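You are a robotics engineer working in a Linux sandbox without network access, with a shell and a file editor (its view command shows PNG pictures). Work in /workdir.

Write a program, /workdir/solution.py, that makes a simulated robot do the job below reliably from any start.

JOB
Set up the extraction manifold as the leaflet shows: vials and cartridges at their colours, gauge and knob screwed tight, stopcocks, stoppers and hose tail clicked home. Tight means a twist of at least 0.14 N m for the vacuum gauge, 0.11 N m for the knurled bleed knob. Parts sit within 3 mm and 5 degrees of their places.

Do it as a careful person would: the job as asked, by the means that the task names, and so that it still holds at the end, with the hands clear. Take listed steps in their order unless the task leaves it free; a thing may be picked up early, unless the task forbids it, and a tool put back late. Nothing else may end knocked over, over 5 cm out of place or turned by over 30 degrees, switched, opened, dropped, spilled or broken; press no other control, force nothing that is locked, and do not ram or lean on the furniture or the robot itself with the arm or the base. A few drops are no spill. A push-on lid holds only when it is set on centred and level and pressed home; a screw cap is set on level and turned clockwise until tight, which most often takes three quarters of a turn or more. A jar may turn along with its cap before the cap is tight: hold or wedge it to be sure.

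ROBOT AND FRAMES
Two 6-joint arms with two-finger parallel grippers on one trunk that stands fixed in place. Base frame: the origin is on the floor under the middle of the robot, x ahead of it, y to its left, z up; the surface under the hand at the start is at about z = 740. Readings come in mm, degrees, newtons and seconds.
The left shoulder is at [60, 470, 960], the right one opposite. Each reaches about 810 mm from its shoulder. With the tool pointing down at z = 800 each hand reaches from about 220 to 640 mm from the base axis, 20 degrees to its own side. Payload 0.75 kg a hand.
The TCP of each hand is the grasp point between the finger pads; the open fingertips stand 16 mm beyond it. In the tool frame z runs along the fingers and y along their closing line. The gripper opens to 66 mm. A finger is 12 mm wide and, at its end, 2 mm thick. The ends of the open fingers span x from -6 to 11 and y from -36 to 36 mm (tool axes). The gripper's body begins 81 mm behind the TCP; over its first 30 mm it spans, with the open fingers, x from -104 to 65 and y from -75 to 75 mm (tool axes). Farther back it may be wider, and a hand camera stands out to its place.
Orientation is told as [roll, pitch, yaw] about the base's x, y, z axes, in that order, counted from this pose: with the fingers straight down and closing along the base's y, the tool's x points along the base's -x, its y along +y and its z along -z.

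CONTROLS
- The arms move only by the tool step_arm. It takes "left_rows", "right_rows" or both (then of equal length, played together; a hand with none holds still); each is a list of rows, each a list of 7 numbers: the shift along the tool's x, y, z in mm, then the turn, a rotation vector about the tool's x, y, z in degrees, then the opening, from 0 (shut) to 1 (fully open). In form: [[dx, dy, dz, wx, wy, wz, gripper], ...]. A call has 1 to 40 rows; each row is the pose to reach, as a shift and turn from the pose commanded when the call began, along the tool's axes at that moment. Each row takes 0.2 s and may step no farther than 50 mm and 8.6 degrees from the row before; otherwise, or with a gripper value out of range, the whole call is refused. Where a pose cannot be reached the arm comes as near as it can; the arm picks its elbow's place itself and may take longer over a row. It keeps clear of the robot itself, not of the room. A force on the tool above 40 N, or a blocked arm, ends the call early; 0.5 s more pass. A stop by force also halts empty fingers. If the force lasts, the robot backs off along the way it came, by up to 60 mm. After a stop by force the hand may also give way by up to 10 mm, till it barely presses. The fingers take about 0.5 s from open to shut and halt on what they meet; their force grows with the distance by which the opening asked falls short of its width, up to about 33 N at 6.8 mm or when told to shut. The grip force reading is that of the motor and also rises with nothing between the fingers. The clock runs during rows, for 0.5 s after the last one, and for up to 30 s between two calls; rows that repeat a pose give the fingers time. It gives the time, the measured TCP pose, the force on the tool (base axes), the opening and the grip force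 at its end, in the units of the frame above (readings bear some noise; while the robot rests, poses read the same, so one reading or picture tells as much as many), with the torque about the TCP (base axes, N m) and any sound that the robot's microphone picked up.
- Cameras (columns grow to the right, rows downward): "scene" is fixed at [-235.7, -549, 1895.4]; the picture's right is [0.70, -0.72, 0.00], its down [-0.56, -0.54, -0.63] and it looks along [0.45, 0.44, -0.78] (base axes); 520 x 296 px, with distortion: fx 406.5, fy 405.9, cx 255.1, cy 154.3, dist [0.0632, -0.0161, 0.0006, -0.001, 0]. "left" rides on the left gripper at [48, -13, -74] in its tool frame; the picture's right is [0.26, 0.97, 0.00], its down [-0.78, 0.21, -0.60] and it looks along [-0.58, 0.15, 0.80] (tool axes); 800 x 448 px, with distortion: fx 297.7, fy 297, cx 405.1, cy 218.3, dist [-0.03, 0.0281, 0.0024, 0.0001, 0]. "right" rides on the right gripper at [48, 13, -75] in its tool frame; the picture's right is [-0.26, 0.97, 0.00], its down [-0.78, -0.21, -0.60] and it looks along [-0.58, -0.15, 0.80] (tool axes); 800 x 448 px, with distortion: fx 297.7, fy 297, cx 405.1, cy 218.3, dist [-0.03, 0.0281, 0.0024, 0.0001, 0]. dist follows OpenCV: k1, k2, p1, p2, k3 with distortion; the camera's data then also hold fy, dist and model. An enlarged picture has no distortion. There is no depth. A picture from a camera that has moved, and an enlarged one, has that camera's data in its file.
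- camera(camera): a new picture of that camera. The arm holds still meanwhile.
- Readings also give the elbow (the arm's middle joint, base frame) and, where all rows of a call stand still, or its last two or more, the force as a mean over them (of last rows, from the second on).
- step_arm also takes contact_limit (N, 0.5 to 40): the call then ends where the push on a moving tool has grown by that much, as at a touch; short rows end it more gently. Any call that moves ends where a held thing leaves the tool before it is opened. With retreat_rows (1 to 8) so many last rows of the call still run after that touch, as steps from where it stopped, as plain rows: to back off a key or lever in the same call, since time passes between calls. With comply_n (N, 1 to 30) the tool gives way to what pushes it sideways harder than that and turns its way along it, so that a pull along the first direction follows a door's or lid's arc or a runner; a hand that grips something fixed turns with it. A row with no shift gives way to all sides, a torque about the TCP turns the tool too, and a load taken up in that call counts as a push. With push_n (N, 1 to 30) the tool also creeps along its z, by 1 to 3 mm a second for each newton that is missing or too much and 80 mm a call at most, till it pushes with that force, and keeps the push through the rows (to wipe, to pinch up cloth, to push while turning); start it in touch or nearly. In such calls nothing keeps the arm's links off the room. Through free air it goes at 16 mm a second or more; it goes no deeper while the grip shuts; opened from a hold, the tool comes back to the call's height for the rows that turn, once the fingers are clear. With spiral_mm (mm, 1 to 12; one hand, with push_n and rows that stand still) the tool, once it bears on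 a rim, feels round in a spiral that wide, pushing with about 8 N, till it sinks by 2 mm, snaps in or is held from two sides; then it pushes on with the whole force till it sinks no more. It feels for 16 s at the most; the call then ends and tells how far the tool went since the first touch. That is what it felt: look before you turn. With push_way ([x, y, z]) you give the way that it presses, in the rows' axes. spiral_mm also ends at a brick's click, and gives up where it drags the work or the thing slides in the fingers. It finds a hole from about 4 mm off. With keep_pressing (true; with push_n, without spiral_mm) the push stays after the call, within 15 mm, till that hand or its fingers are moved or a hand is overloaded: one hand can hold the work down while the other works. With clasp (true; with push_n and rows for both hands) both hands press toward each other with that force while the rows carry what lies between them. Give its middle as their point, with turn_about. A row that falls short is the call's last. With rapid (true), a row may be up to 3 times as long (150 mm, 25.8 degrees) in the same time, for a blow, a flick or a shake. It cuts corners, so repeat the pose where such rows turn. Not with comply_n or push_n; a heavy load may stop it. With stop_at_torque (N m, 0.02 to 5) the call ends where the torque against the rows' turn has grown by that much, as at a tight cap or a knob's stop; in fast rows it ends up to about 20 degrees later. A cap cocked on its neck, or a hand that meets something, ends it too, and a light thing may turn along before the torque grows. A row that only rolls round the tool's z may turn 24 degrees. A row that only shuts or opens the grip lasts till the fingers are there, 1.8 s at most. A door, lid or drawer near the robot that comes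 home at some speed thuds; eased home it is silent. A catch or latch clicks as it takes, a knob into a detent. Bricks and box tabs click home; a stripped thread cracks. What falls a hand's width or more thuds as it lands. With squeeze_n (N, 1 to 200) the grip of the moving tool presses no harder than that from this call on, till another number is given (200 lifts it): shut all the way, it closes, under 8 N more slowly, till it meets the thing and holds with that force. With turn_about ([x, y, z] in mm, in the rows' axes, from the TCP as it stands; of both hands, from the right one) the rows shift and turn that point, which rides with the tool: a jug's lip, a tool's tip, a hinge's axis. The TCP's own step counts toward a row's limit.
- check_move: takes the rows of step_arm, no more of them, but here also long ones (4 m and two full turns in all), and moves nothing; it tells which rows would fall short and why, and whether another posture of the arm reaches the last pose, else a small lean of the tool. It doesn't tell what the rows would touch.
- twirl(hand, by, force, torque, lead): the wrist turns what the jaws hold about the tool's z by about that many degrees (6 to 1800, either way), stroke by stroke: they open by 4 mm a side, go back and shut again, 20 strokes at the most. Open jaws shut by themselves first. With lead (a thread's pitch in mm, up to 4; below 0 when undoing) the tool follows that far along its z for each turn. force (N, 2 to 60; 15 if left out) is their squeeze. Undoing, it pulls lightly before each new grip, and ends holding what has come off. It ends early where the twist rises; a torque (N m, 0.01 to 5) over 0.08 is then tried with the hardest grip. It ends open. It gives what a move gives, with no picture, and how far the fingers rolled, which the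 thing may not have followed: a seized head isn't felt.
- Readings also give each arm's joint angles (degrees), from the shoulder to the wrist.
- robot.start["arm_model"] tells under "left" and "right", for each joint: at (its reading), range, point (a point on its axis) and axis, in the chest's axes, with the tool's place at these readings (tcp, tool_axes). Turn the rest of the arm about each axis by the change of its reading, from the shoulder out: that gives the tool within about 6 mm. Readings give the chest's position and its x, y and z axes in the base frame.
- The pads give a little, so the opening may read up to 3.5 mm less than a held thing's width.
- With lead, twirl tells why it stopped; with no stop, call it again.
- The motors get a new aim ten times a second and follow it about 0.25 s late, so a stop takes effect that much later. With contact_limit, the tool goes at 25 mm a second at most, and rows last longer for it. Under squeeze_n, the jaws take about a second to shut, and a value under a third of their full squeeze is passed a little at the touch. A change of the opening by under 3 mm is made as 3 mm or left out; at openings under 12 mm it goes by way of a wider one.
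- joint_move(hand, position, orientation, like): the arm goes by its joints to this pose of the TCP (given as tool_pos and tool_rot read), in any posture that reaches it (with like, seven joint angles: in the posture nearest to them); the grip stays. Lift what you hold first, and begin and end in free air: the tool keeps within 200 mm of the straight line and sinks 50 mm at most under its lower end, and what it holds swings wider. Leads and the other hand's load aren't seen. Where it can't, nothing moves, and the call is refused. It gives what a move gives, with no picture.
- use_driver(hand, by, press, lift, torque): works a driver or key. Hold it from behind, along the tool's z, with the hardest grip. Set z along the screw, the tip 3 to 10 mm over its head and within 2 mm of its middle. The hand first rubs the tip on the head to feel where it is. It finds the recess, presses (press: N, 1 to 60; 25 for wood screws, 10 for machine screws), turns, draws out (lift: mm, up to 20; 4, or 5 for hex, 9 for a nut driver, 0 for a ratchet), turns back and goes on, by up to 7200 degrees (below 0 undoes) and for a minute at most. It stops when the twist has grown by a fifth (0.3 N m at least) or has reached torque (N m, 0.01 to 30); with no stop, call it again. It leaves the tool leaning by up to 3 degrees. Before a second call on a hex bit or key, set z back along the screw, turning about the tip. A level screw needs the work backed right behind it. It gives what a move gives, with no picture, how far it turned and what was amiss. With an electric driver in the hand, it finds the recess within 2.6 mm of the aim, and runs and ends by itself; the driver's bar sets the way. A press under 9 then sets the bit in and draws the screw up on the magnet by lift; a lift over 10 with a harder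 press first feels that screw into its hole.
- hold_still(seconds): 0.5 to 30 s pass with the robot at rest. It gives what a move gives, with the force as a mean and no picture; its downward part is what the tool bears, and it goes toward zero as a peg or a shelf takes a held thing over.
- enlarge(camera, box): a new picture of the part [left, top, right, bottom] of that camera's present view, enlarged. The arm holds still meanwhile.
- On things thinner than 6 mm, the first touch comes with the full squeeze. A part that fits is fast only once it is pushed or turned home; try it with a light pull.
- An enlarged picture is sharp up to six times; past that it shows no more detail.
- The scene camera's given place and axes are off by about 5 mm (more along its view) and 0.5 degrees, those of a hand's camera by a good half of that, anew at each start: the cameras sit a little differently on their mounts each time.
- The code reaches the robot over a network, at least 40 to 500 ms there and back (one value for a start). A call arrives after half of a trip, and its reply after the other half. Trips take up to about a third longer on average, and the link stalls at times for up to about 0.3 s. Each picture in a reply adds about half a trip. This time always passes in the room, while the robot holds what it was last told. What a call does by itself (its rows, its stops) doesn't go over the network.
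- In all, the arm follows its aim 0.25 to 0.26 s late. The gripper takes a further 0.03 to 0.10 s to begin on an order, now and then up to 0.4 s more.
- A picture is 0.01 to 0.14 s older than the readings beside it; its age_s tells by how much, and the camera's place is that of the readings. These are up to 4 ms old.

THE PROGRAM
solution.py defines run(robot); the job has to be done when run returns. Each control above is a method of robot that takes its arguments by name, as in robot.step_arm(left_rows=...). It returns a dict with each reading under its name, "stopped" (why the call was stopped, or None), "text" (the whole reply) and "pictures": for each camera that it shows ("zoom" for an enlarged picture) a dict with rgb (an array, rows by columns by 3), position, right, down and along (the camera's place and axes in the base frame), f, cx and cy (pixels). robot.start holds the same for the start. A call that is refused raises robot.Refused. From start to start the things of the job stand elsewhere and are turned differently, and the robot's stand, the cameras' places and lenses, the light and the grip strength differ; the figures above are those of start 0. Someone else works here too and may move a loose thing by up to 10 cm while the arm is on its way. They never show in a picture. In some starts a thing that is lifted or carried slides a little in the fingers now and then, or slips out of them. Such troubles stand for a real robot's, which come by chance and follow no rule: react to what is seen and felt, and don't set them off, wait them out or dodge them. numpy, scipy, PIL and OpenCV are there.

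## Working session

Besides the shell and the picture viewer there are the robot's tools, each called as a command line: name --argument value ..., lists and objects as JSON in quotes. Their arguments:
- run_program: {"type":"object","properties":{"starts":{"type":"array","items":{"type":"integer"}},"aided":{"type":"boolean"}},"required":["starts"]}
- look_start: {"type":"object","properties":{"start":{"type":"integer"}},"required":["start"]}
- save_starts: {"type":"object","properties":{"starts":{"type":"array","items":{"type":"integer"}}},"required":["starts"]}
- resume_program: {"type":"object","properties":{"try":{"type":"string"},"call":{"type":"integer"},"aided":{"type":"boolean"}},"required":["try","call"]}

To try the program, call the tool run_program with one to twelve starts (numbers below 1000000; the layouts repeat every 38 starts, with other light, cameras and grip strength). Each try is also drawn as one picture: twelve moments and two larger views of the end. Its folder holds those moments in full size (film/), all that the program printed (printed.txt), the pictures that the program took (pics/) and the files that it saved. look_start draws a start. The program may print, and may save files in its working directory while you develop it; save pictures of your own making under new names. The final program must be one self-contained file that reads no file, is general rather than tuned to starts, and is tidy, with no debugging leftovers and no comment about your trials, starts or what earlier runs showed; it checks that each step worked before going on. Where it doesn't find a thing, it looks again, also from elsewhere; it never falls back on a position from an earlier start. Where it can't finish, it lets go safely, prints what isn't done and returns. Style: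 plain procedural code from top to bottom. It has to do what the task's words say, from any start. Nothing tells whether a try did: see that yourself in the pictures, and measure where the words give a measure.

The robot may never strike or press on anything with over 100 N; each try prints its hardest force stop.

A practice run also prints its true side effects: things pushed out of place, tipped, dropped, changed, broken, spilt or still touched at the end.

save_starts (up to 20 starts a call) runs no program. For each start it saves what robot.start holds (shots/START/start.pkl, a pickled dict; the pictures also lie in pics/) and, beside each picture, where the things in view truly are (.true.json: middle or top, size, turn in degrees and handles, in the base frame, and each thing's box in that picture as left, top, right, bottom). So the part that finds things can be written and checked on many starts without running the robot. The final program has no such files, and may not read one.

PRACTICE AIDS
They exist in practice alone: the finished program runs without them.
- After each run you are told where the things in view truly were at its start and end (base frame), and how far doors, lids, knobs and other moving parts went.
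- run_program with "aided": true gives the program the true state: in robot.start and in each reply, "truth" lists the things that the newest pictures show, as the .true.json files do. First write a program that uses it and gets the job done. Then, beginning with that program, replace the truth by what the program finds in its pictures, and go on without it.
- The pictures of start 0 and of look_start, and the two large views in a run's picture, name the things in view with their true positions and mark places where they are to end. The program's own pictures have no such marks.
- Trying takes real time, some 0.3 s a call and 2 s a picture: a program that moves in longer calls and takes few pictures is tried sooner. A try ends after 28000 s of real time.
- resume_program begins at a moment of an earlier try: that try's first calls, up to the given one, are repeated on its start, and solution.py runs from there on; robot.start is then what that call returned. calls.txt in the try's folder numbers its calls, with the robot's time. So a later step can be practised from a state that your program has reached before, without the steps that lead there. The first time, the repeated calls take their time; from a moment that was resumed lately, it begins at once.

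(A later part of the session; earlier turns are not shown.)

```bash
cd /workdir; cat src/75_grips.py
```

```text
# ------------------------------------------------------------------ choosing grips

# Where each thing can be held: a round piece's radius, and its lower and upper end.
HOLDS = {"carrier": [(9, 58, 94)], "cover": [(11.9, 40, 61.5)], "vial": [(14.1, 50, 92)], "cartridge": [(11.1, 22, 78)],
         "stopcock": [(6, 8, 37.5)], "stopper": [(6.5, 8, 24.5)], "hose tail": [(8, .5, 14), (5, 20, 38)],
         "knob": [(12.9, 12.5, 23), (8.9, 0, 12)], "gauge": [(22, 15.6, 36), (8, 0, 15.6)]}
AZIMUTHS = pose(about(2, np.arange(24) * 15 * DEG))
SET_DOWN = {"vial": ["upright", "lying"], "cartridge": ["lying"], "stopcock": ["lying"], "stopper": ["lying"],
            "gauge": ["upright", "lying"], "knob": ["upright", "lying"], "hose tail": ["upright", "leaning"]}
KEYED = ("stopcock", "cover", "carrier")
SNAPPING = ("hose tail", "stopper", "stopcock")
MANIFOLD = [block(240, 110, 0, 135), block(108, 110, 0, BLOCK_TOP, (174, 0)),
            *[drum(None, (radius, 0), (radius, top), at=STUDS[kind]) for kind, radius, top in (("gauge", 23, 78), ("knob", 13, 66), ("hose tail", 8, 78))]]
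FINGERTIP, PAD_MIDDLE = 16.5, 1.8
CLOSED_BLADE = np.array([(x, z) for z in np.arange(FINGERTIP, -40, -2.5)
                         for x in np.linspace(-2.7 - .34 * (FINGERTIP - z), 7.2 + .2 * (FINGERTIP - z), 5 + int((FINGERTIP - z) / 6))])


def pad_length(G, low, high):
    """How long a stretch of a piece's axis lies between the pads when the thing has the pose G in the tool's frame."""
    x, _, z = apply(G, np.arange(low + .25, high, .5)[:, None] * EZ).T
    return .5 * ((z < FINGERTIP - .5) & (z > -12) & (x > -2.7 - .2 * (FINGERTIP - z)) & (x < 7.2 + .15 * (FINGERTIP - z))).sum()


def grips_for(kind):
    """The ways to hold a kind of thing: its poses in the tool's frame, by grip and azimuth, with their costs."""
    name = family(kind)
    if name in S.grips:
        return S.grips[name]
    found = []
    for radius, low, high in HOLDS[name]:
        wider = Record(T=np.eye(4), shape=[p for p in SHAPES[kind] if p.solid and abs(p.points[:, :2]).max() > radius + .6])
        sweep = [side * (radius + wider_by) for side in (-1, 1) for wider_by in (.5, 3.5, 6.5)]
        balls = np.vstack([hand_balls(2 * radius + 1), *[np.insert(CLOSED_BLADE, [1, 2], [y, 0], 1) for y in sweep]])
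        azimuths = AZIMUTHS if name in KEYED else AZIMUTHS[:1]
        for tilt in np.arange(-6, 7) * 10 if kind in PLATES else np.arange(-15, 19) * 10:
            alike = []
            for depth in (1.5, 4, 8, 14) if abs(tilt % 180 - 90) < 70 else (8,):
                for height in np.linspace(low + 3, high - 3, 2 + int(min(high - low, 36) / 7)):
                    G = shift(PAD_MIDDLE, 0, FINGERTIP - depth) @ pose(about(1, np.pi + tilt * DEG)) @ shift(0, 0, -height)
                    length = pad_length(G, low, high)
                    palm = apply(G, [[0, 0, 0], [0, 0, HEIGHT[kind]]])[:, 2].min()
                    if length >= 6 and palm > -62 and all(norm(G[:3, 3] - other[:3, 3]) > 3 for other in alike):
                        alike.append(G)
                        room = clearance(apply(inv(G @ azimuths), balls[:, :3]), balls[:, 3], [wider] * bool(wider.shape), -1e3)
                        cost = 14 / length + 1.2 / (depth * abs(np.cos(tilt * DEG)) * .5 + depth * .5 + 1)
                        cost += (radius < HOLDS[name][0][0]) * (5 if name == "hose tail" else 1)
                        cost = np.where(room > 1.2, cost + (name == "stopcock") * np.maximum(3 - room, 0), np.inf)
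                        if np.isfinite(cost).any():
                            found.append((G @ AZIMUTHS, cost + np.zeros(24), radius, tilt, height))
    if name in SNAPPING:  # as a last resort, a small part that lies can be taken by its ends
        for side, depth in ((-1, 2), (1, 2), (-1, 4.5), (1, 4.5)):
            G = shift(PAD_MIDDLE, 0, FINGERTIP - depth) @ pose(about(0, side * np.pi / 2)) @ shift(0, 0, -HEIGHT[kind] / 2)
            found.append((G @ AZIMUTHS, np.full(24, 9 + 2 / depth), HEIGHT[kind] / 2, 180, 0))
    S.grips[name] = Record(**dict(zip(("G", "cost", "radius", "tilt", "height"), map(np.array, zip(*found)))))
    return S.grips[name]


def opening_for(radius):
    return min(FULL_OPENING, 2 * (radius + (4 if S.cramped else 7)))


def stand_off(kind, G):
    """How far the hand must draw back from a grip to be clear of the thing."""
    ends = apply(G, [[0, 0, 0], [0, 0, HEIGHT[kind]]])[..., 2].min(-1)
    return np.clip(FINGERTIP + 12 + HOLDS[family(kind)][0][0] * np.hypot(G[..., 0, 2], G[..., 1, 2]) - ends, 32, 100)


def rate_tools(hand, T, back, opening, lift, but):
    """Costs of tool poses T (n x 4 x 4) that the hand must reach from so far back and from above; inf where it can't."""
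    cost, balls, slack = np.full(len(T), np.inf), hand_balls(opening), S.cramped
    good = np.flatnonzero((balls[:, :3] @ T[:, 2, :3].T + T[:, 2, 3] - balls[:, 3:] * 1.15).min(0) > TABLE + .2 - slack)
    good = good[leeway(backward(hand, T[good])) > -6 * DEG * bool(slack)]
    T, back = T[good], np.broadcast_to(back, len(cost))[good]
    q = joints_for(hand, np.stack([T, T @ pose(p=-back[:, None] * EZ), shift(0, 0, lift) @ T]))
    free = leeway(q).min(0)
    keep = (free > (-3 if slack else 3) * DEG) & (abs(q - q[0]).max((0, 2)) < 50 * DEG)
    good, q, free = good[keep], q[:, keep], free[keep]
    if len(good):
        fingers, body = room_at(hand, q[0], but, opening, False, True)
        keep = (fingers > -slack) & (body > 3 - slack)
        good, q, free, fingers, body = good[keep], q[:, keep], free[keep], fingers[keep], body[keep]
    if len(good):
        away = np.minimum(*[np.minimum(*room_at(hand, stop, but, opening, False, True)) for stop in q[1:]])
        stretch = np.maximum(45 * DEG - q[:, :, 2].min(0), 0) / (13 * DEG)
        cost[good] = np.where(away > 3 - 2 * slack, 3 / (fingers.clip(-1) + 2) - 3 * (fingers + 1).clip(None, 0) + 10 / (body + 1) + 8 / (abs(away) + 1) + stretch ** 2
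                              + (np.maximum(14 * DEG - free, 0) / (8 * DEG)) ** 2 + (q[0, :, 3] / 2) ** 2, np.inf)
    return cost


def rate_grips(thing, poses, hand, allowed, lift=25.):
    """Costs (pose, grip, azimuth) of a hand's having the thing at the poses, with those grips that are allowed."""
    grips = grips_for(thing.kind)
    cost = np.full((len(poses), *grips.cost.shape), np.inf)
    for radius in set(grips.radius):
        chosen = np.broadcast_to(allowed, grips.cost.shape) & (grips.radius == radius)[:, None]
        tools, back = inv(grips.G[chosen]), stand_off(thing.kind, grips.G[chosen])
        cost[:, chosen] = [rate_tools(hand, T @ tools, back, opening_for(radius), lift, [thing]) for T in poses]
    return cost


def lies_loose(thing):
    return thing.kind in RESTS and not (thing.mode and thing.mode.sunk) and not within(known("chamber")[0], middle_of(thing)[:2], 0)


def headroom(thing):
    """How far a thing is to be lifted straight up; hardly at all where the robot's stand overhangs it."""
    return 3. if lies_loose(thing) and distance_to(STAND, corners(thing) + 25 * EZ).min() < 8 else 25.


def rate_taking(thing, present=None):
    """For each hand, the costs of its grips on a thing as it stands, among all things or only those given."""
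    things, grips, lift = S.things, grips_for(thing.kind), headroom(thing)
    S.things = present or things
    costs = {h: grips.cost + rate_grips(thing, thing.T[None], h, np.isfinite(grips.cost), lift)[0] for h in HANDS}
    S.things = things
    return costs


def staleness(thing, hand, G):
    """A cost for grips that are like those which have been tried in vain."""
    return sum(2 * np.exp(-(norm(gap(grip, G)[..., 3:]) / .4) ** 2) for tried, grip in thing.tried if tried == hand)


def place_on(plate, at, sunk, lift=25., mode=None, cost=0.):
    """A place for a thing: its pose on a plate (None: in the base frame), how deep it goes in, and from how high."""
    return Record(plate=plate, at=at, sunk=sunk, lift=lift, mode=mode, cost=cost)


def pose_at(place):
    return place.plate.T @ place.at if place.plate else place.at


def free_holes(thing):
    """The places for a thing in those holes of the tray that are empty."""
    tray = known("tray")[0]
    holes = [place_on(tray, shift(x, y, TRAY_TOP) @ mode.T, mode.sunk, 25, mode)
             for mode in RESTS[thing.kind] if mode.sunk for x, y in TRAY_HOLES]
    others = [t for t in S.things if t.kind in RESTS and t is not thing]
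    holes = [hole for hole in holes if not any(within(t, pose_at(hole)[:2, 3], 12) for t in others)]
    return sorted(holes, key=lambda hole: norm(pose_at(hole)[:3, 3] - SHOULDER["left"]))


def free_spots(thing, count):
    """Some places for a thing on bare spots of the table and the tray."""
    spots = S.random.uniform(*BENCH, (6000, 2))
    ring = spots[:, None] + np.r_[[[0, 0]], CIRCLE[::3], CIRCLE[::6] / 2] * (HEIGHT[thing.kind] / 2 + 16)
    tray = known("tray")[0]
    on_tray = within(tray, ring, -2).all(1)
    floor = np.where(on_tray, tray.T[2, 3] + TRAY_TOP, TABLE)
    level_ground = look_up(S.table_top, (spots[:, None] + CIRCLE[::4] * (HEIGHT[thing.kind] / 2 + 30) - BENCH[0]) / 4, 0).all(1)
    X = np.concatenate([ring, np.broadcast_to(floor[:, None, None] + 5, (*ring.shape[:2], 1))], 2)
    room = clearance(X, 0, obstacles(thing), 0)
    apart = np.max([norm(spots - SHOULDER[h][:2]) for h in HANDS], 0)
    good = np.flatnonzero((on_tray | level_ground) & (room > 4))
    good = good[np.argsort(apart[good] + S.random.uniform(0, 160, len(good)))[:count]]
    as_now = ["inverted"] * bool(thing.T[2, 2] < -.95)
    modes = [m for m in RESTS[thing.kind] if m.name in SET_DOWN[family(thing.kind)] + as_now]
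    return [place_on(None, level(*spots[k], floor[k], S.random.uniform(0, 2 * np.pi)) @ mode.T, 0, 25, mode,
                     (mode.name != "upright") * 2 + on_tray[k] * 1.5)
            for k in good for mode in [modes[S.random.integers(len(modes))]]]


def spare_place(thing, *shunned):
    """A place for a part to wait in, well away from some things."""
    for place in free_holes(thing) + free_spots(thing, 30):
        if all(norm((pose_at(place) - other.T)[:2, 3]) > 130 for other in shunned):
            return place
    raise Trouble(f"there is no room to put the {thing.kind} down")


def shut_in(thing, manifold):
    """Whether no hand could take a part from where it is once the manifold stands."""
    S.cramped = 1
    return not np.isfinite(list(rate_taking(thing, known("tray") + known("leaflet") + [manifold]).values())).any()


def in_the_way(thing):
    """A part that keeps the hands from a thing and could be put elsewhere, or None."""
    movable = [t for t in S.things if t.kind in RESTS and t is not thing and not t.home and len(t.tried) < 3]
    S.cramped = 1
    cost = np.min(list(rate_taking(thing, [t for t in S.things if not any(t is m for m in movable)]).values()), 0)
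    good = np.isfinite(cost)
    if not movable or not good.any():
        return None
    balls = hand_balls(2 * HOLDS[family(thing.kind)][0][0] + 14)
    balls = np.vstack([balls, balls - [0, 0, 30, 0], balls - [0, 0, 60, 0]])
    X = apply(thing.T @ inv(grips_for(thing.kind).G[good]), balls[:, :3])
    room = np.array([clearance(X, balls[:, 3], [t], 0) for t in movable])
    room = room[:, (cost[good] + 6 * (room < 5).sum(0)).argmin()]
    note("in the way", thing.kind, cost.min(), [(t.kind, round(float(r))) for t, r in zip(movable, room) if r < 20])
    return movable[room.argmin()] if room.min() < 15 else None


def plan(thing, goal, squeezes=(0, 1, 2.5)):
    """The next move on a thing's way to its goal; if there is none, with the fingers opened less and some mm less room to spare."""
    for S.cramped in squeezes:
        move = best_move(thing, goal)
        if move:
            return move
    return None


def best_move(thing, goal):
    """The hand, its grip, and the place to take a thing to next."""
    grips, keyed = grips_for(thing.kind), thing.kind in KEYED
    tilt = grips.tilt[:, None]
    setting = np.where(abs(tilt) <= 70, (tilt / 45) ** 2 + .5 * (tilt < 0), np.inf)
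    blind = 2.5 * (thing.kind == "stopcock") * (apply(grips.G, [0, -12, 18])[..., 0] < 5)  # the camera can't see the handle

    def any_way_round(cost):
        return cost if keyed else cost.min(-1, keepdims=True)

    taking = {h: cost + staleness(thing, h, grips.G) for h, cost in rate_taking(thing).items()}
    placing = {h: setting + blind + any_way_round(rate_grips(thing, pose_at(goal)[None], h, np.isfinite(setting), goal.lift)[0])
               for h in HANDS}
    moves = [(cost.min(), h, cost, goal) for h in HANDS for cost in [taking[h] + placing[h]]]
    if not all(np.isfinite(list(costs.values())).any() for costs in (taking, placing)):
        note("no grip", thing.kind, np.min(list(taking.values())), np.min(list(placing.values())))
        return None

    def by_way_of(stops):
        poses = np.array([pose_at(stop) for stop in stops])
        tools = {h: rate_grips(thing, poses, h, np.isfinite(np.minimum(taking[h], placing[h])).any(1, keepdims=True)) for h in HANDS}
        for k, stop in enumerate(stops):
            for a in range(24 if keyed and stop.plate else 1):
                there = {h: np.roll(tools[h][k], a, -1) for h in HANDS}
                onward = min(30 + norm(poses[k, :2, 3] - pose_at(goal)[:2, 3]) / 50, *[(grips.cost + placing[h] + there[h]).min() for h in HANDS])
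                for h in HANDS:
                    cost = taking[h] + any_way_round(there[h]) + (setting if stop.plate else 0)
                    yield cost.min() + stop.cost + onward + 1, h, cost, Record(**{**vars(stop), "at": stop.at @ AZIMUTHS[a]})

    for worth, count in ((9, 0), (16, 20), (24, 60)) if thing.kind in RESTS else ():
        if min(m[0] for m in moves) > worth:
            stops = free_spots(thing, count) if count else free_holes(thing)[:3] + [Record(**{**vars(goal), "cost": 2})] * keyed
            moves += by_way_of(stops) if stops else []
    total, hand, cost, place = min(moves, key=lambda m: m[0])
    if not np.isfinite(total):
        return None
    k, a = np.unravel_index(cost.argmin(), cost.shape)
    note("plan", thing.kind, hand, "tilt", grips.tilt[k], "height", grips.height[k], "grip", grips.cost[k, a], "take", taking[hand][k, a], "total", total,
         "direct", min(m[0] for m in moves[:2]), place is not goal and (place.mode and place.mode.name, pose_at(place)[:3, 3].round()))
    return Record(hand=hand, G=grips.G[k, a], radius=grips.radius[k], place=place)
```

```bash
cd /workdir; cat src/80_handle.py
```

```text
# ------------------------------------------------------------------ taking and putting

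WEIGHT = {"carrier": .15, "cover": .25, "gauge": .1, "vial": .03}
ASIDES = lattice(10, 10, 21, 21)
PAD = np.array([PAD_MIDDLE, 0, 10])
PLATE_FEET = np.c_[oblong(210, 80), np.zeros(4)]


def move_plate(plate, T):
    """Gives a plate a new pose, along with all that rides on it."""
    for thing in obstacles(*S.unknown, plate):
        if thing.T[2, 3] > plate.T[2, 3] + 2 and within(plate, thing.T[:2, 3], 0):
            thing.T = T @ inv(plate.T) @ thing.T
    plate.T = T


def things_before(view, thing):
    """The things that may hide a thing in a view."""
    eye = camera_of(view)[:3, 3]
    if thing.kind in PLATES:
        return [t for t in S.things if t.kind in RESTS or t.kind == "cover" and t.T[2, 3] > thing.T[2, 3] + 50]
    return [t for t in S.things if t.kind in RESTS and t is not thing and norm(middle_of(t) - eye) < norm(middle_of(thing) - eye)]


def fit_plate(views, plate, start, doubt):
    """Fits a plate to views from a pose that may be so many mm off."""
    views, cameras = [masked(v, things_before(v, plate)) for v in views], [camera_of(v) for v in views]
    scale = max(v.f / norm(middle_of(plate) - C[:3, 3]) for v, C in zip(views, cameras))
    reaches = np.geomspace(np.clip((doubt + 1) * scale, 6, 40), 2, 5)
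    fit = fit_shape(views, cameras, plate.shape, start, spread(start, [doubt, doubt, 1.2], [.3, .3, doubt / 2]), reaches, .5 * (len(views) > 1))
    note("  plate", plate.kind, fit.share, fit.counts, gap(plate.T, fit.T) * [1, 1, 1, 57, 57, 57],
         "sd", np.sqrt(np.diag(np.linalg.inv(fit.firmness + 1e-3 * np.eye(6))))[[0, 1, 2, 5]] * [1, 1, 1, 57])
    fit.there = None if fit.counts.sum() <= 40 else bool(fit.share > .55)
    return fit


def refit_plate(views, plate, doubt=3):
    """Corrects a plate's pose; tells whether it is there, or gives None if too little of it shows."""
    lying_flat = plate.T[2, 2] > np.cos(1.5 * DEG)
    fit = fit_plate(views, plate, level(*plate.T[:2, 3], plate.stay.height, yaw_of(plate.T)) if lying_flat else plate.T, doubt)
    if fit.there:
        move_plate(plate, fit.T)
    return fit.there


def refit(hand, thing):
    """Looks at a thing from where the hand stands and corrects its pose; tells whether it is there."""
    view = take_view(hand, corners(thing), 3.2)
    if thing.kind in PLATES:
        return refit_plate([view], thing)
    for doubt in (5, 12):
        fit = fit_part(thing.kind, thing.T, [masked(view, things_before(view, thing))], (doubt, doubt, 1.2), (2, 2, 8))
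        if fit.rating > .45:
            break
    note("  refit", thing.kind, fit.rating, fit.share, fit.counts[0], fit.T[:3, 3] - thing.T[:3, 3], gap(thing.T, fit.T)[3:] / DEG, fit.T[2])
    if fit.rating > .45:
        thing.T, thing.handle_seen = fit.T, getattr(fit, "handle_seen", False)
    return fit.rating > .45


def check_grip(hand):
    """Looks how the held thing sits in the fingers; tells whether it was seen."""
    held = S.held[hand]
    view = take_view(hand, corners(held.thing), 4)

    def fitter(grip):
        fits = []
        for slide, lean in ((2, 0), (6, 0), (5, 14), (5, -14), (5, 30), (5, -30)):
            start = shift(*PAD) @ pose(about(1, lean * DEG)) @ shift(*-PAD) @ grip
            slack = spread(start, [slide, .3, slide], [.7, 1.5 * slide, .7], apply(inv(start), PAD))
            slack[5, 5] += (5 * DEG) ** 2
            fits.append(fit_shape([view], [mount(hand)], held.thing.shape, start, slack, np.geomspace(min(slide * view.f / 48, 60), 2, 6)))
            if fits[-1].share > .72:
                break
        return max(fits, key=lambda f: f.share + .04 * (f is fits[0]) - .3 * angle_between(f.T[:3, 2], grip[:3, 2]))

    fit = with_handle(fitter, [view], [mount(hand)], held.thing.kind, held.grip)
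    note("  grip", held.thing.kind, 0, fit.share, fit.counts[0], fit.T[:3, 3] - held.grip[:3, 3], turn_vector(fit.T[:3, :3] @ held.grip[:3, :3].T) / DEG)
    if fit.share > .48:
        held.grip, held.thing.T = fit.T, tool(hand) @ fit.T
    held.thing.handle_seen = fit.share > .48 and getattr(fit, "handle_seen", False)
    return fit.share > .48


def centred(G):
    """The pose that a round thing takes in the tool's frame when the fingers close on it."""
    axis, nearest = G[:3, 2], G[:3, 3] + G[:3, 2] * dot(G[:3, 2], PAD - G[:3, 3])
    if abs(axis[1]) > .7:
        return G
    return shift(*nearest * [1, 0, 1]) @ pose(swing(axis, axis * [1, 0, 1])) @ shift(*-nearest) @ G


def gripping(hand, radius):
    return abs(S.width[hand] + 1.3 - 2 * radius) < 3.6


def reach_for(thing, move):
    """Brings the open fingers round a thing, after a last look at it."""
    hand, back, believed = move.hand, stand_off(thing.kind, move.G), thing.T
    activate(hand)
    travel(hand, joints_for(hand, thing.T @ inv(move.G) @ shift(0, 0, -back)), opening_for(move.radius))
    if not refit(hand, thing):
        raise Trouble(f"the {thing.kind} is not where it was")
    T = thing.T @ inv(move.G)
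    if norm(gap(believed @ inv(move.G), T)[:3]) > 4:
        if not np.isfinite(rate_tools(hand, T[None], back, opening_for(move.radius), headroom(thing), [thing])[0]):
            raise Trouble(f"the {thing.kind} needs another grip")
    glide(hand, T @ shift(0, 0, 8 - back))
    arrive(hand, T, EZ[None] * 10, .9)


def lift_clear(hand):
    """Lifts the held thing straight up, out of whatever it stands in."""
    heights = np.arange(25, 140, 20)
    q = joints_for(hand, pose(p=heights[:, None] * EZ) @ tool(hand))
    reached = np.minimum.accumulate(leeway(q)) > 0
    room = room_at(hand, q[reached]) if reached.any() else [0]
    glide(hand, shift(0, 0, heights[np.minimum(room, 8).argmax()]) @ tool(hand), 7)


def grasp(thing, move):
    """Grips a thing, lightly at first."""
    hand = move.hand
    thing.tried.append((hand, move.G))
    reach_for(thing, move)
    grip = centred(inv(tool(hand)) @ thing.T)
    for squeeze in (8, 200):
        reply = set_fingers(hand, 0, squeeze_n=squeeze)
        note("  closed", S.width[hand], "of", 2 * move.radius, reply[hand + "_grasp_force"])
        if not gripping(hand, move.radius):
            raise Trouble(f"the fingers missed the {thing.kind}")
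    S.held[hand] = Record(thing=thing, grip=grip, planned=move.G, radius=move.radius, place=move.place)


def take(thing, move):
    hand = move.hand
    grasp(thing, move)
    S.load[hand], thing.turned = WEIGHT.get(family(thing.kind), 0.), 0.
    if headroom(thing) < 25:
        glide(hand, shift(10, 0, 0) @ tool(hand) @ shift(0, 0, -20), 7)
    lift_clear(hand)
    if not gripping(hand, move.radius):
        raise Trouble(f"the {thing.kind} slipped out")
    check_grip(hand)


def let_go(hand):
    """Opens the fingers and draws the hand back."""
    held = S.held[hand]
    ease(hand)
    S.held[hand], S.load[hand] = None, 0.
    set_fingers(hand, opening_for(held.radius))
    resync(hand)
    glide(hand, tool(hand) @ shift(0, 0, -stand_off(held.thing.kind, held.grip)))


def rate_turns(hand, place):
    """The turns about its own axis with which the held thing can be brought to a place, and their costs."""
    held = S.held[hand]
    turns = AZIMUTHS[:1] if held.thing.kind in KEYED else AZIMUTHS
    off = gap(inv(held.grip), inv(held.planned))
    as_planned = norm(off[:3]) < 5 and norm(off[3:]) < 10 * DEG
    for grip in [held.grip] + [held.planned] * int(as_planned):
        cost = rate_tools(hand, pose_at(place) @ turns @ inv(grip), stand_off(held.thing.kind, grip),
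                          opening_for(held.radius), place.lift, [held.thing])
        if np.isfinite(cost).any():
            break
    return turns, cost


def look_over(hand, place):
    """Looks at the held thing and at the plate below it from one spot, so that the camera's errors cancel."""
    held = S.held[hand]
    if not check_grip(hand) and not gripping(hand, held.radius):
        raise Trouble(f"the {held.thing.kind} slipped out")
    if place.plate and held.thing.kind in RESTS:
        mouth = pose_at(place)[:3, 3] + EZ * place.sunk
        if not refit_plate([take_view(hand, mouth, 1.5)], place.plate) and refit_plate([take_view(hand, mouth, 1)], place.plate) is False:
            raise Trouble(f"the {place.plate.kind} is not where it was")


def next_aside(hand, misses):
    """The likeliest offset of a hole from where it was seen, given the points at which the held thing has met its rim."""
    sight = unit(S.held[hand].thing.T[:3, 3] - (tool(hand) @ mount(hand))[:3, 3])
    draws = S.random.normal(size=(3000, 5))
    holes = (.7 * draws[:, :3] + 1.2 * draws[:, 3:4] * sight) * np.exp(.35 * draws[:, 4:])
    likely = np.ones(len(holes))
    for miss in misses:
        off, height = norm((miss - holes)[:, :2]), (miss - holes)[:, 2]
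        likely *= (1 - .93 * np.exp(-(off / 1.3) ** 4)) * (.1 + np.exp(-2 * (height - np.clip(off - 2.4, -2.4, 0)) ** 2))
    return ASIDES[(likely @ (norm(ASIDES - holes[:, None, :2]) < 1.2)).argmax()] * bool(misses)


def last_click():
    """Whether a part was last heard to snap home or to pop loose; empty if neither."""
    return max(("", "snap", "pop"), key=lambda click: S.heard.rfind(click) if click else -1)


def lean_on(hand, T, force, point):
    reply = bear_down(hand, T, force, point)
    if S.held[hand] and not gripping(hand, S.held[hand].radius) and last_click() != "snap":
        raise Trouble(f"the {S.held[hand].thing.kind} slipped out")
    return reply


def sink(hand, seat, lowest, hardest=10):
    """Lowers the held thing to so far above its seat, bearing down where it sticks; gives the height that it reaches."""
    held, force = S.held[hand], 0
    height, held.touch = held.thing.T[2, 3] - seat[2, 3], held.thing.T
    while height > lowest + .8 and force <= hardest:
        before, reach = height, .5 if force else min(5, height - lowest + .5)
        reply = lean_on(hand, shift(0, 0, height - reach) @ seat @ inv(held.grip), force, held.grip[:3, 3])
        height = held.thing.T[2, 3] - seat[2, 3]
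        held.touch = held.touch if force else held.thing.T
        note("  sink", force, held.thing.T[:3, 3] - seat[:3, 3], reply[hand + "_contact_force"], S.width[hand])
        if reply["stopped"]:
            break
        force = 0 if before - height > (2 if force else reach * .6) else force + 5
    return height


def press(hand, point, forces):
    """Presses down harder and harder, till a snap is heard or the hand gives way."""
    T = tool(hand)
    for force in forces:
        if last_click() == "snap":
            break
        reply = lean_on(hand, T, force, point)
        note("  press", force, apply(tool(hand), point) - apply(T, point), reply[hand + "_contact_force"], S.width[hand])
        if reply["stopped"] or norm(apply(tool(hand), point) - apply(T, point)) > 4:
            break


def raise_to(hand, seat):
    """Takes the held thing straight up to the height of a pose."""
    ease(hand)
    glide(hand, shift(0, 0, seat[2, 3] - S.held[hand].thing.T[2, 3]) @ tool(hand), 6, learn=False)


def entered(hand, place, depth):
    """Lowers the held plate so far into the chamber; tells whether all its corners have gone in, rather than tilted on the rim."""
    sink(hand, pose_at(place), place.sunk - depth, 5)
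    seen = check_grip(hand)
    note("  corners", apply(inv(pose_at(place)) @ S.held[hand].thing.T, PLATE_FEET)[:, 2] - place.sunk)
    return seen and apply(inv(pose_at(place)) @ S.held[hand].thing.T, PLATE_FEET)[:, 2].max() < place.sunk - depth + 2.7


def lower_in(hand, place):
    """Lowers the carrier or the cover into the chamber, edging away from the side on which it catches."""
    held, chamber = S.held[hand], place.plate

    def hover(height):
        arrive(hand, shift(0, 0, height) @ pose_at(place) @ inv(held.grip), apply(held.grip, PLATE_FEET), 1.)

    for _ in range(4):
        glide(hand, shift(0, 0, place.sunk + 12) @ pose_at(place) @ inv(held.grip), 16)
        resync(hand)
        look_over(hand, place)
        hover(place.sunk + 3.5)
        if entered(hand, place, 5) and entered(hand, place, 13):
            break
        lean = held.thing.T[:2, 2] - chamber.T[:2, 2] + S.random.normal(0, .003, 2)
        note("  missed", 0, lean / DEG)
        raise_to(hand, shift(0, 0, place.sunk + 14) @ pose_at(place))
        move_plate(chamber, shift(*2.2 * unit(lean), 0) @ chamber.T)
    else:
        raise Trouble(f"the {held.thing.kind} does not go into the chamber")
    if held.thing.kind == "cover":
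        sink(hand, pose_at(place), 0)
        return
    glide(hand, shift(0, 0, 7) @ pose_at(place) @ inv(held.grip), 9, learn=False)
    check_grip(hand)
    refit_plate([take_view(hand, corners(chamber), 1)], chamber, 1.5)
    for _ in range(3):
        hover(3.5)
        sink(hand, pose_at(place), 0)
        if norm((held.thing.T - pose_at(place))[:2, 3]) < 1:
            break


def put(hand, place):
    """Brings the held thing over a place and lowers it in, feeling for the hole where it misses."""
    held, kind = S.held[hand], S.held[hand].thing.kind
    held.place = place
    for S.cramped in sorted({S.cramped, 1}):
        turns, cost = rate_turns(hand, place)
        note("  turn", cost.min())
        if np.isfinite(cost).any():
            break
    else:
        raise Trouble(f"the {kind} sits badly in the fingers")
    shallow = 0 < place.sunk < 5  # too shallow to tell by sight: the rim is felt first
    gently = family(kind) == "cartridge" and place.sunk > 0  # a stiff hold on it would lever the stopcock loose
    misses, mouth, aside = [], place.sunk, np.zeros(2)

    def seat(height=0.):
        return shift(*aside, height) @ pose_at(place) @ turns[cost.argmin()]

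    travel(hand, joints_for(hand, seat(place.lift) @ inv(held.grip)))
    if kind in PLATES and place.plate:
        return lower_in(hand, place)
    first_seen = place.plate and place.plate.T
    for attempt in range(12):
        feeling = shallow and attempt % 4 == 0
        if feeling or not shallow:
            if place.lift > place.sunk + 26 or attempt:
                glide(hand, seat(place.sunk + 12) @ inv(held.grip), 16)
            resync(hand)
            if place.plate:
                move_plate(place.plate, first_seen)  # else the errors of look after look add up
            look_over(hand, place)
        aside = unit(tool(hand)[:2, 1]) * 6.5 if feeling else next_aside(hand, misses)
        glide(hand, seat(place.sunk + 8) @ inv(held.grip))
        if held.thing.T[2, 3] > seat(place.sunk + 14)[2, 3]:
            raise Trouble(f"something is in the {kind}'s way")
        arrive(hand, seat(place.sunk + 3.5) @ inv(held.grip), held.grip[None, :3, 3], (1.1 if feeling else .7) if place.plate else 2)
        if gently:
            set_fingers(hand, 0, squeeze_n=10)
        unsure = kind == "stopcock" and not held.thing.handle_seen  # then it must not click home yet
        height = sink(hand, seat(), max(place.sunk - 5, -3 * shallow), 0 if feeling else 5 if gently or unsure else 10)
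        miss = (held.touch - pose_at(place))[:3, 3]
        if shallow:
            mouth = np.clip(height, place.sunk - 3 if feeling else mouth, place.sunk + 4)
        if height < mouth - (1.9 if shallow else 2.3) or place.sunk == 0:
            if place.sunk > 30:
                aside = np.zeros(2)
                glide(hand, seat(7) @ inv(held.grip), 9, learn=False)
            if place.sunk > 5:
                height = sink(hand, seat(), 2 if kind in SNAPPING else 0)
            if height < 4.5:
                return
        note("  missed", height, miss - mouth * EZ)
        misses.append(miss - mouth * EZ)
        raise_to(hand, seat(place.sunk + 6))
    raise Trouble(f"the {kind} does not go into its place")


def plan_shove(thing, pushed):
    """The best way for the shut fingertips to push a part, or else its neighbour, so that the part can be gripped."""
    ways, floor = np.c_[CIRCLE[::2], np.zeros(18)], corners(thing)[:, 2].min()
    allowed = np.isfinite(grips_for(thing.kind).cost)
    after = np.min([rate_grips(thing, pose(p=22 * ways) @ thing.T, h, allowed).min((1, 2)) for h in HANDS], 0)
    k, starts = S.random.integers(18, size=200000), np.c_[middle_of(thing)[:2] + S.random.uniform(-65, 65, (200000, 2)), np.full(200000, floor + 4)]
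    pushes = ways[k] * (1 if pushed is thing else -1)
    meets = np.isfinite(after[k]) & (distance_to(pushed, starts) > 3) & (distance_to(pushed, starts + 13 * pushes) < 0)
    k, starts, pushes = k[meets][:3000], starts[meets][:3000], pushes[meets][:3000]
    leans = S.random.normal(0, .3, (2, len(k)))
    R = about(0, leans[0]) @ about(1, leans[1]) @ about(2, S.random.uniform(0, 2 * np.pi, len(k))) @ TOOL_DOWN
    tools = np.array([pose(R, starts + along * pushes) @ shift(-PAD_MIDDLE, 0, -FINGERTIP) for along in (0, 15, 30)])
    shoves, lever = [], abs(np.cross(starts - middle_of(pushed), pushes)[:, 2])
    for hand in HANDS if len(k) else ():
        cost = after[k] + lever / (15 if pushed.kind == "tray" else 4) + 4 * (leans ** 2).sum(0) + sum(rate_tools(hand, T, 45, 0, 25, [pushed] * bool(n)) for n, T in enumerate(tools))
        shoves.append(Record(cost=cost.min() + 3 * pushed.shoves + 2 * (pushed.kind in RESTS), hand=hand, tools=tools[:, cost.argmin()], pushed=pushed))
        note("shove", pushed.kind, hand, len(k), cost.min(), after[k[cost.argmin()]], pushes[cost.argmin()], starts[cost.argmin()] - middle_of(thing), leans[:, cost.argmin()] / DEG)
    return shoves


def shove(thing):
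    """Makes room for the fingers round a part that can't be gripped as it lies."""
    loose = [t for t in S.things if t is not thing and (lies_loose(t) or t.kind == "tray" and t.shoves < 2)]
    loose = [t for t in loose if distance_to(t, corners(thing)).min() < 20 and not within(t, middle_of(thing)[:2], 0)]
    best = min([s for pushed in [thing, *loose] for s in plan_shove(thing, pushed)], key=lambda s: s.cost, default=None)
    if not best or not np.isfinite(best.cost):
        return
    hand, (first, _, last) = best.hand, best.tools
    activate(hand)
    travel(hand, joints_for(hand, first @ shift(0, 0, -45)), opening_for(4))
    set_fingers(hand, 0, squeeze_n=200)
    arrive(hand, first, EZ[None] * 10, 1.2)
    best.pushed.shoves, best.pushed.doubted = best.pushed.shoves + 1, True
    glide(hand, last, 3, learn=False)
    glide(hand, shift(0, 0, 25) @ tool(hand) @ shift(0, 0, -20), learn=False)
    set_fingers(hand, opening_for(4))


def tamp(thing):
    """Presses on a part's top with the shut fingertips."""
    tilts = np.repeat(np.arange(-3, 7) * 10, 24)
    tips = np.c_[PAD_MIDDLE + 4.5 * np.sign(tilts), 0 * tilts, FINGERTIP + 0 * tilts]
    G = pose(about(1, np.pi + tilts * DEG), tips) @ shift(0, 0, -HEIGHT[thing.kind] - 4) @ np.tile(AZIMUTHS, (10, 1, 1))
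    costs = {h: rate_tools(h, thing.T @ inv(G), 32, opening_for(4), 25, [thing]) + (tilts / 20) ** 2 + staleness(thing, h, G)
             for h in HANDS}
    hand = min(HANDS, key=lambda h: costs[h].min())
    k = costs[hand].argmin()
    thing.tried.append((hand, G[k]))
    note("tamp", hand, tilts[k], costs[hand][k])
    if not np.isfinite(costs[hand][k]):
        raise Trouble(f"no way to press on the {thing.kind}")
    reach_for(thing, Record(hand=hand, G=G[k], radius=4))
    set_fingers(hand, 0, squeeze_n=200)
    bear_down(hand, shift(0, 0, -6) @ tool(hand), 0, tips[k])
    press(hand, tips[k], (6, 15, 21, 26, 31))
    ease(hand)
    glide(hand, shift(0, 0, 8) @ tool(hand) @ shift(0, 0, -28), learn=False)
    set_fingers(hand, opening_for(4))


# ------------------------------------------------------------------ screwing

THREADS = {"knob": Record(pitch=1.25, turns=6, squeeze=200, twist=.15), "gauge": Record(pitch=1.5, turns=3, squeeze=18, twist=.18)}
SHORT_STROKE = 40 * DEG


def plan_stroke(thing):
    """The hand and grip that give a part the longest clockwise turn in comfort, and that turn."""
    grips = grips_for(thing.kind)
    strokes = []
    for S.cramped, poorer in ((0, 1), (1, 2.5)):
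        allowed = np.isfinite(grips.cost) & (abs(grips.tilt) <= 60)[:, None] & (grips.cost < grips.cost.min() + poorer)
        for hand in HANDS:
            cost = grips.cost + rate_grips(thing, thing.T[None], hand, allowed)[0] + ((grips.tilt / 30) ** 2 + (grips.tilt != 0))[:, None]
            cost += staleness(thing, hand, grips.G)
            q = np.nan_to_num(backward(hand, thing.T @ inv(grips.G)))
            onward = np.where(abs(np.roll(q, -1, 1) - q).max(-1) < 40 * DEG, np.maximum(cost, np.roll(cost, -1, 1)), np.inf)
            for steps in range(2, 20):
                total = np.max([np.roll(onward, -n, 1) for n in range(steps)], 0) + 24 / steps + 3 * S.cramped
                k, a = np.unravel_index(total.argmin(), total.shape)
                G = shift(-PAD_MIDDLE * (grips.tilt[k] == 0), 0, 0) @ grips.G[k, a]
                strokes.append(Record(cost=total[k, a], hand=hand, G=G, radius=grips.radius[k], angle=steps * 15 * DEG,
                                      cramped=S.cramped, tilt=grips.tilt[k]))
        stroke = min(strokes, key=lambda s: s.cost)
        if stroke.cost < 12:
            break
    S.cramped = stroke.cramped
    note("stroke", thing.kind, stroke.hand, stroke.cost, stroke.angle / DEG, stroke.tilt, S.cramped)
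    if not np.isfinite(stroke.cost):
        raise Trouble(f"no way to turn the {thing.kind}")
    return stroke


def screw(thing):
    """Turns a part down its stud, stroke by stroke, till it has stood more than the twist that makes it tight."""
    thread, chamber = THREADS[thing.kind], known("chamber")[0]
    length = 2 * np.pi * thread.turns

    def follow_thread():
        left = max(0., length - thing.turned) / (2 * np.pi) * thread.pitch
        thing.T = level(*thing.T[:2, 3], chamber.T[2, 3] + BLOCK_TOP + left, 0)

    def swing_hand(first, last, **options):
        angles = np.linspace(first, last, 3 + int(abs(last - first) / DEG / 6))
        arc = joints_for(hand, thing.T @ level(0, 0, 0, -angles) @ inv(stroke.G))
        if not np.isfinite(arc).all():
            raise Trouble(f"the {thing.kind} has gone out of reach")
        reply = follow(hand, arc, 42, 8, learn=False, **options)
        if reply["stopped"]:
            raise Trouble(f"turning the {thing.kind} was stopped: {reply['stopped']}")
        return reply

    def twist(first, push=0):
        """Turns the hand on to the stroke's end; gives the torque that it meets there, its own friction included."""
        reply = swing_hand(first, stroke.angle, dwell=3, relax=False, push=push)
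        note("  stroke", thing.turned / DEG, "short", stroke.angle / DEG - (-yaw_of(tool(hand) @ stroke.G) / DEG + 30) % 360 + 30, reply[hand + "_torque"], reply[hand + "_contact_force"], (tool(hand) @ stroke.G)[:3, 3] - thing.T[:3, 3], S.width[hand], reply[hand + "_grasp_force"])
        return reply[hand + "_torque"][2] + np.cross(tool(hand)[:3, 3] - thing.T[:3, 3], reply[hand + "_contact_force"])[2] / 1000

    def tight():
        twists = np.r_[np.zeros(4), np.array(hard) - np.median(free)]
        note("  twists", np.median(free), twists[-4:])
        return thing.turned > length and max(twists[-2:].min(), twists[-4:].mean() * 1.2) > thread.twist

    follow_thread()
    stroke = plan_stroke(thing)
    hand = stroke.hand
    thing.tried.append((hand, stroke.G))
    reach_for(thing, stroke)
    follow_thread()
    free, hard = [twist(0)], []  # the torques of strokes with nothing to resist them, and of those at the thread's end
    for count in range(120):
        if tight() or thing.turned > 1.3 * length + 2 * np.pi:
            break
        first = stroke.angle - np.clip(length + 70 * DEG - thing.turned, min(SHORT_STROKE, stroke.angle), stroke.angle)
        swing_hand(stroke.angle, first, dwell=1)
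        if len(free) < 3 and thing.turned >= length:
            free.append(twist(first))
            continue
        if count % 3 == 2 or thing.turned > length:
            before = thing.T
            refit(hand, thing)
            dragged, thing.T = shift(*(thing.T - before)[:2, 3], 0), before
            move_plate(chamber, dragged @ chamber.T)
            swing_hand(first, first)
        start = thing.T @ level(0, 0, 0, -first) @ inv(stroke.G)
        if norm((start - tool(hand))[:3, 3]) > 3:
            arrive(hand, start, PAD[None], 1.2)
        set_fingers(hand, 0, squeeze_n=thread.squeeze if thing.turned < length + np.pi else 200)
        if not gripping(hand, stroke.radius):
            raise Trouble(f"the fingers missed the {thing.kind}")
        torque = twist(first, 3 * (thing.turned < 2 * np.pi))
        thing.turned += stroke.angle - first
        (hard if thing.turned > length - 60 * DEG else free).append(torque)
        set_fingers(hand, opening_for(stroke.radius))
        follow_thread()
    glide(hand, tool(hand) @ shift(0, 0, -stand_off(thing.kind, stroke.G)))
    if not tight():
        thing.turned = length
        raise Trouble(f"the {thing.kind} does not get tight")
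```

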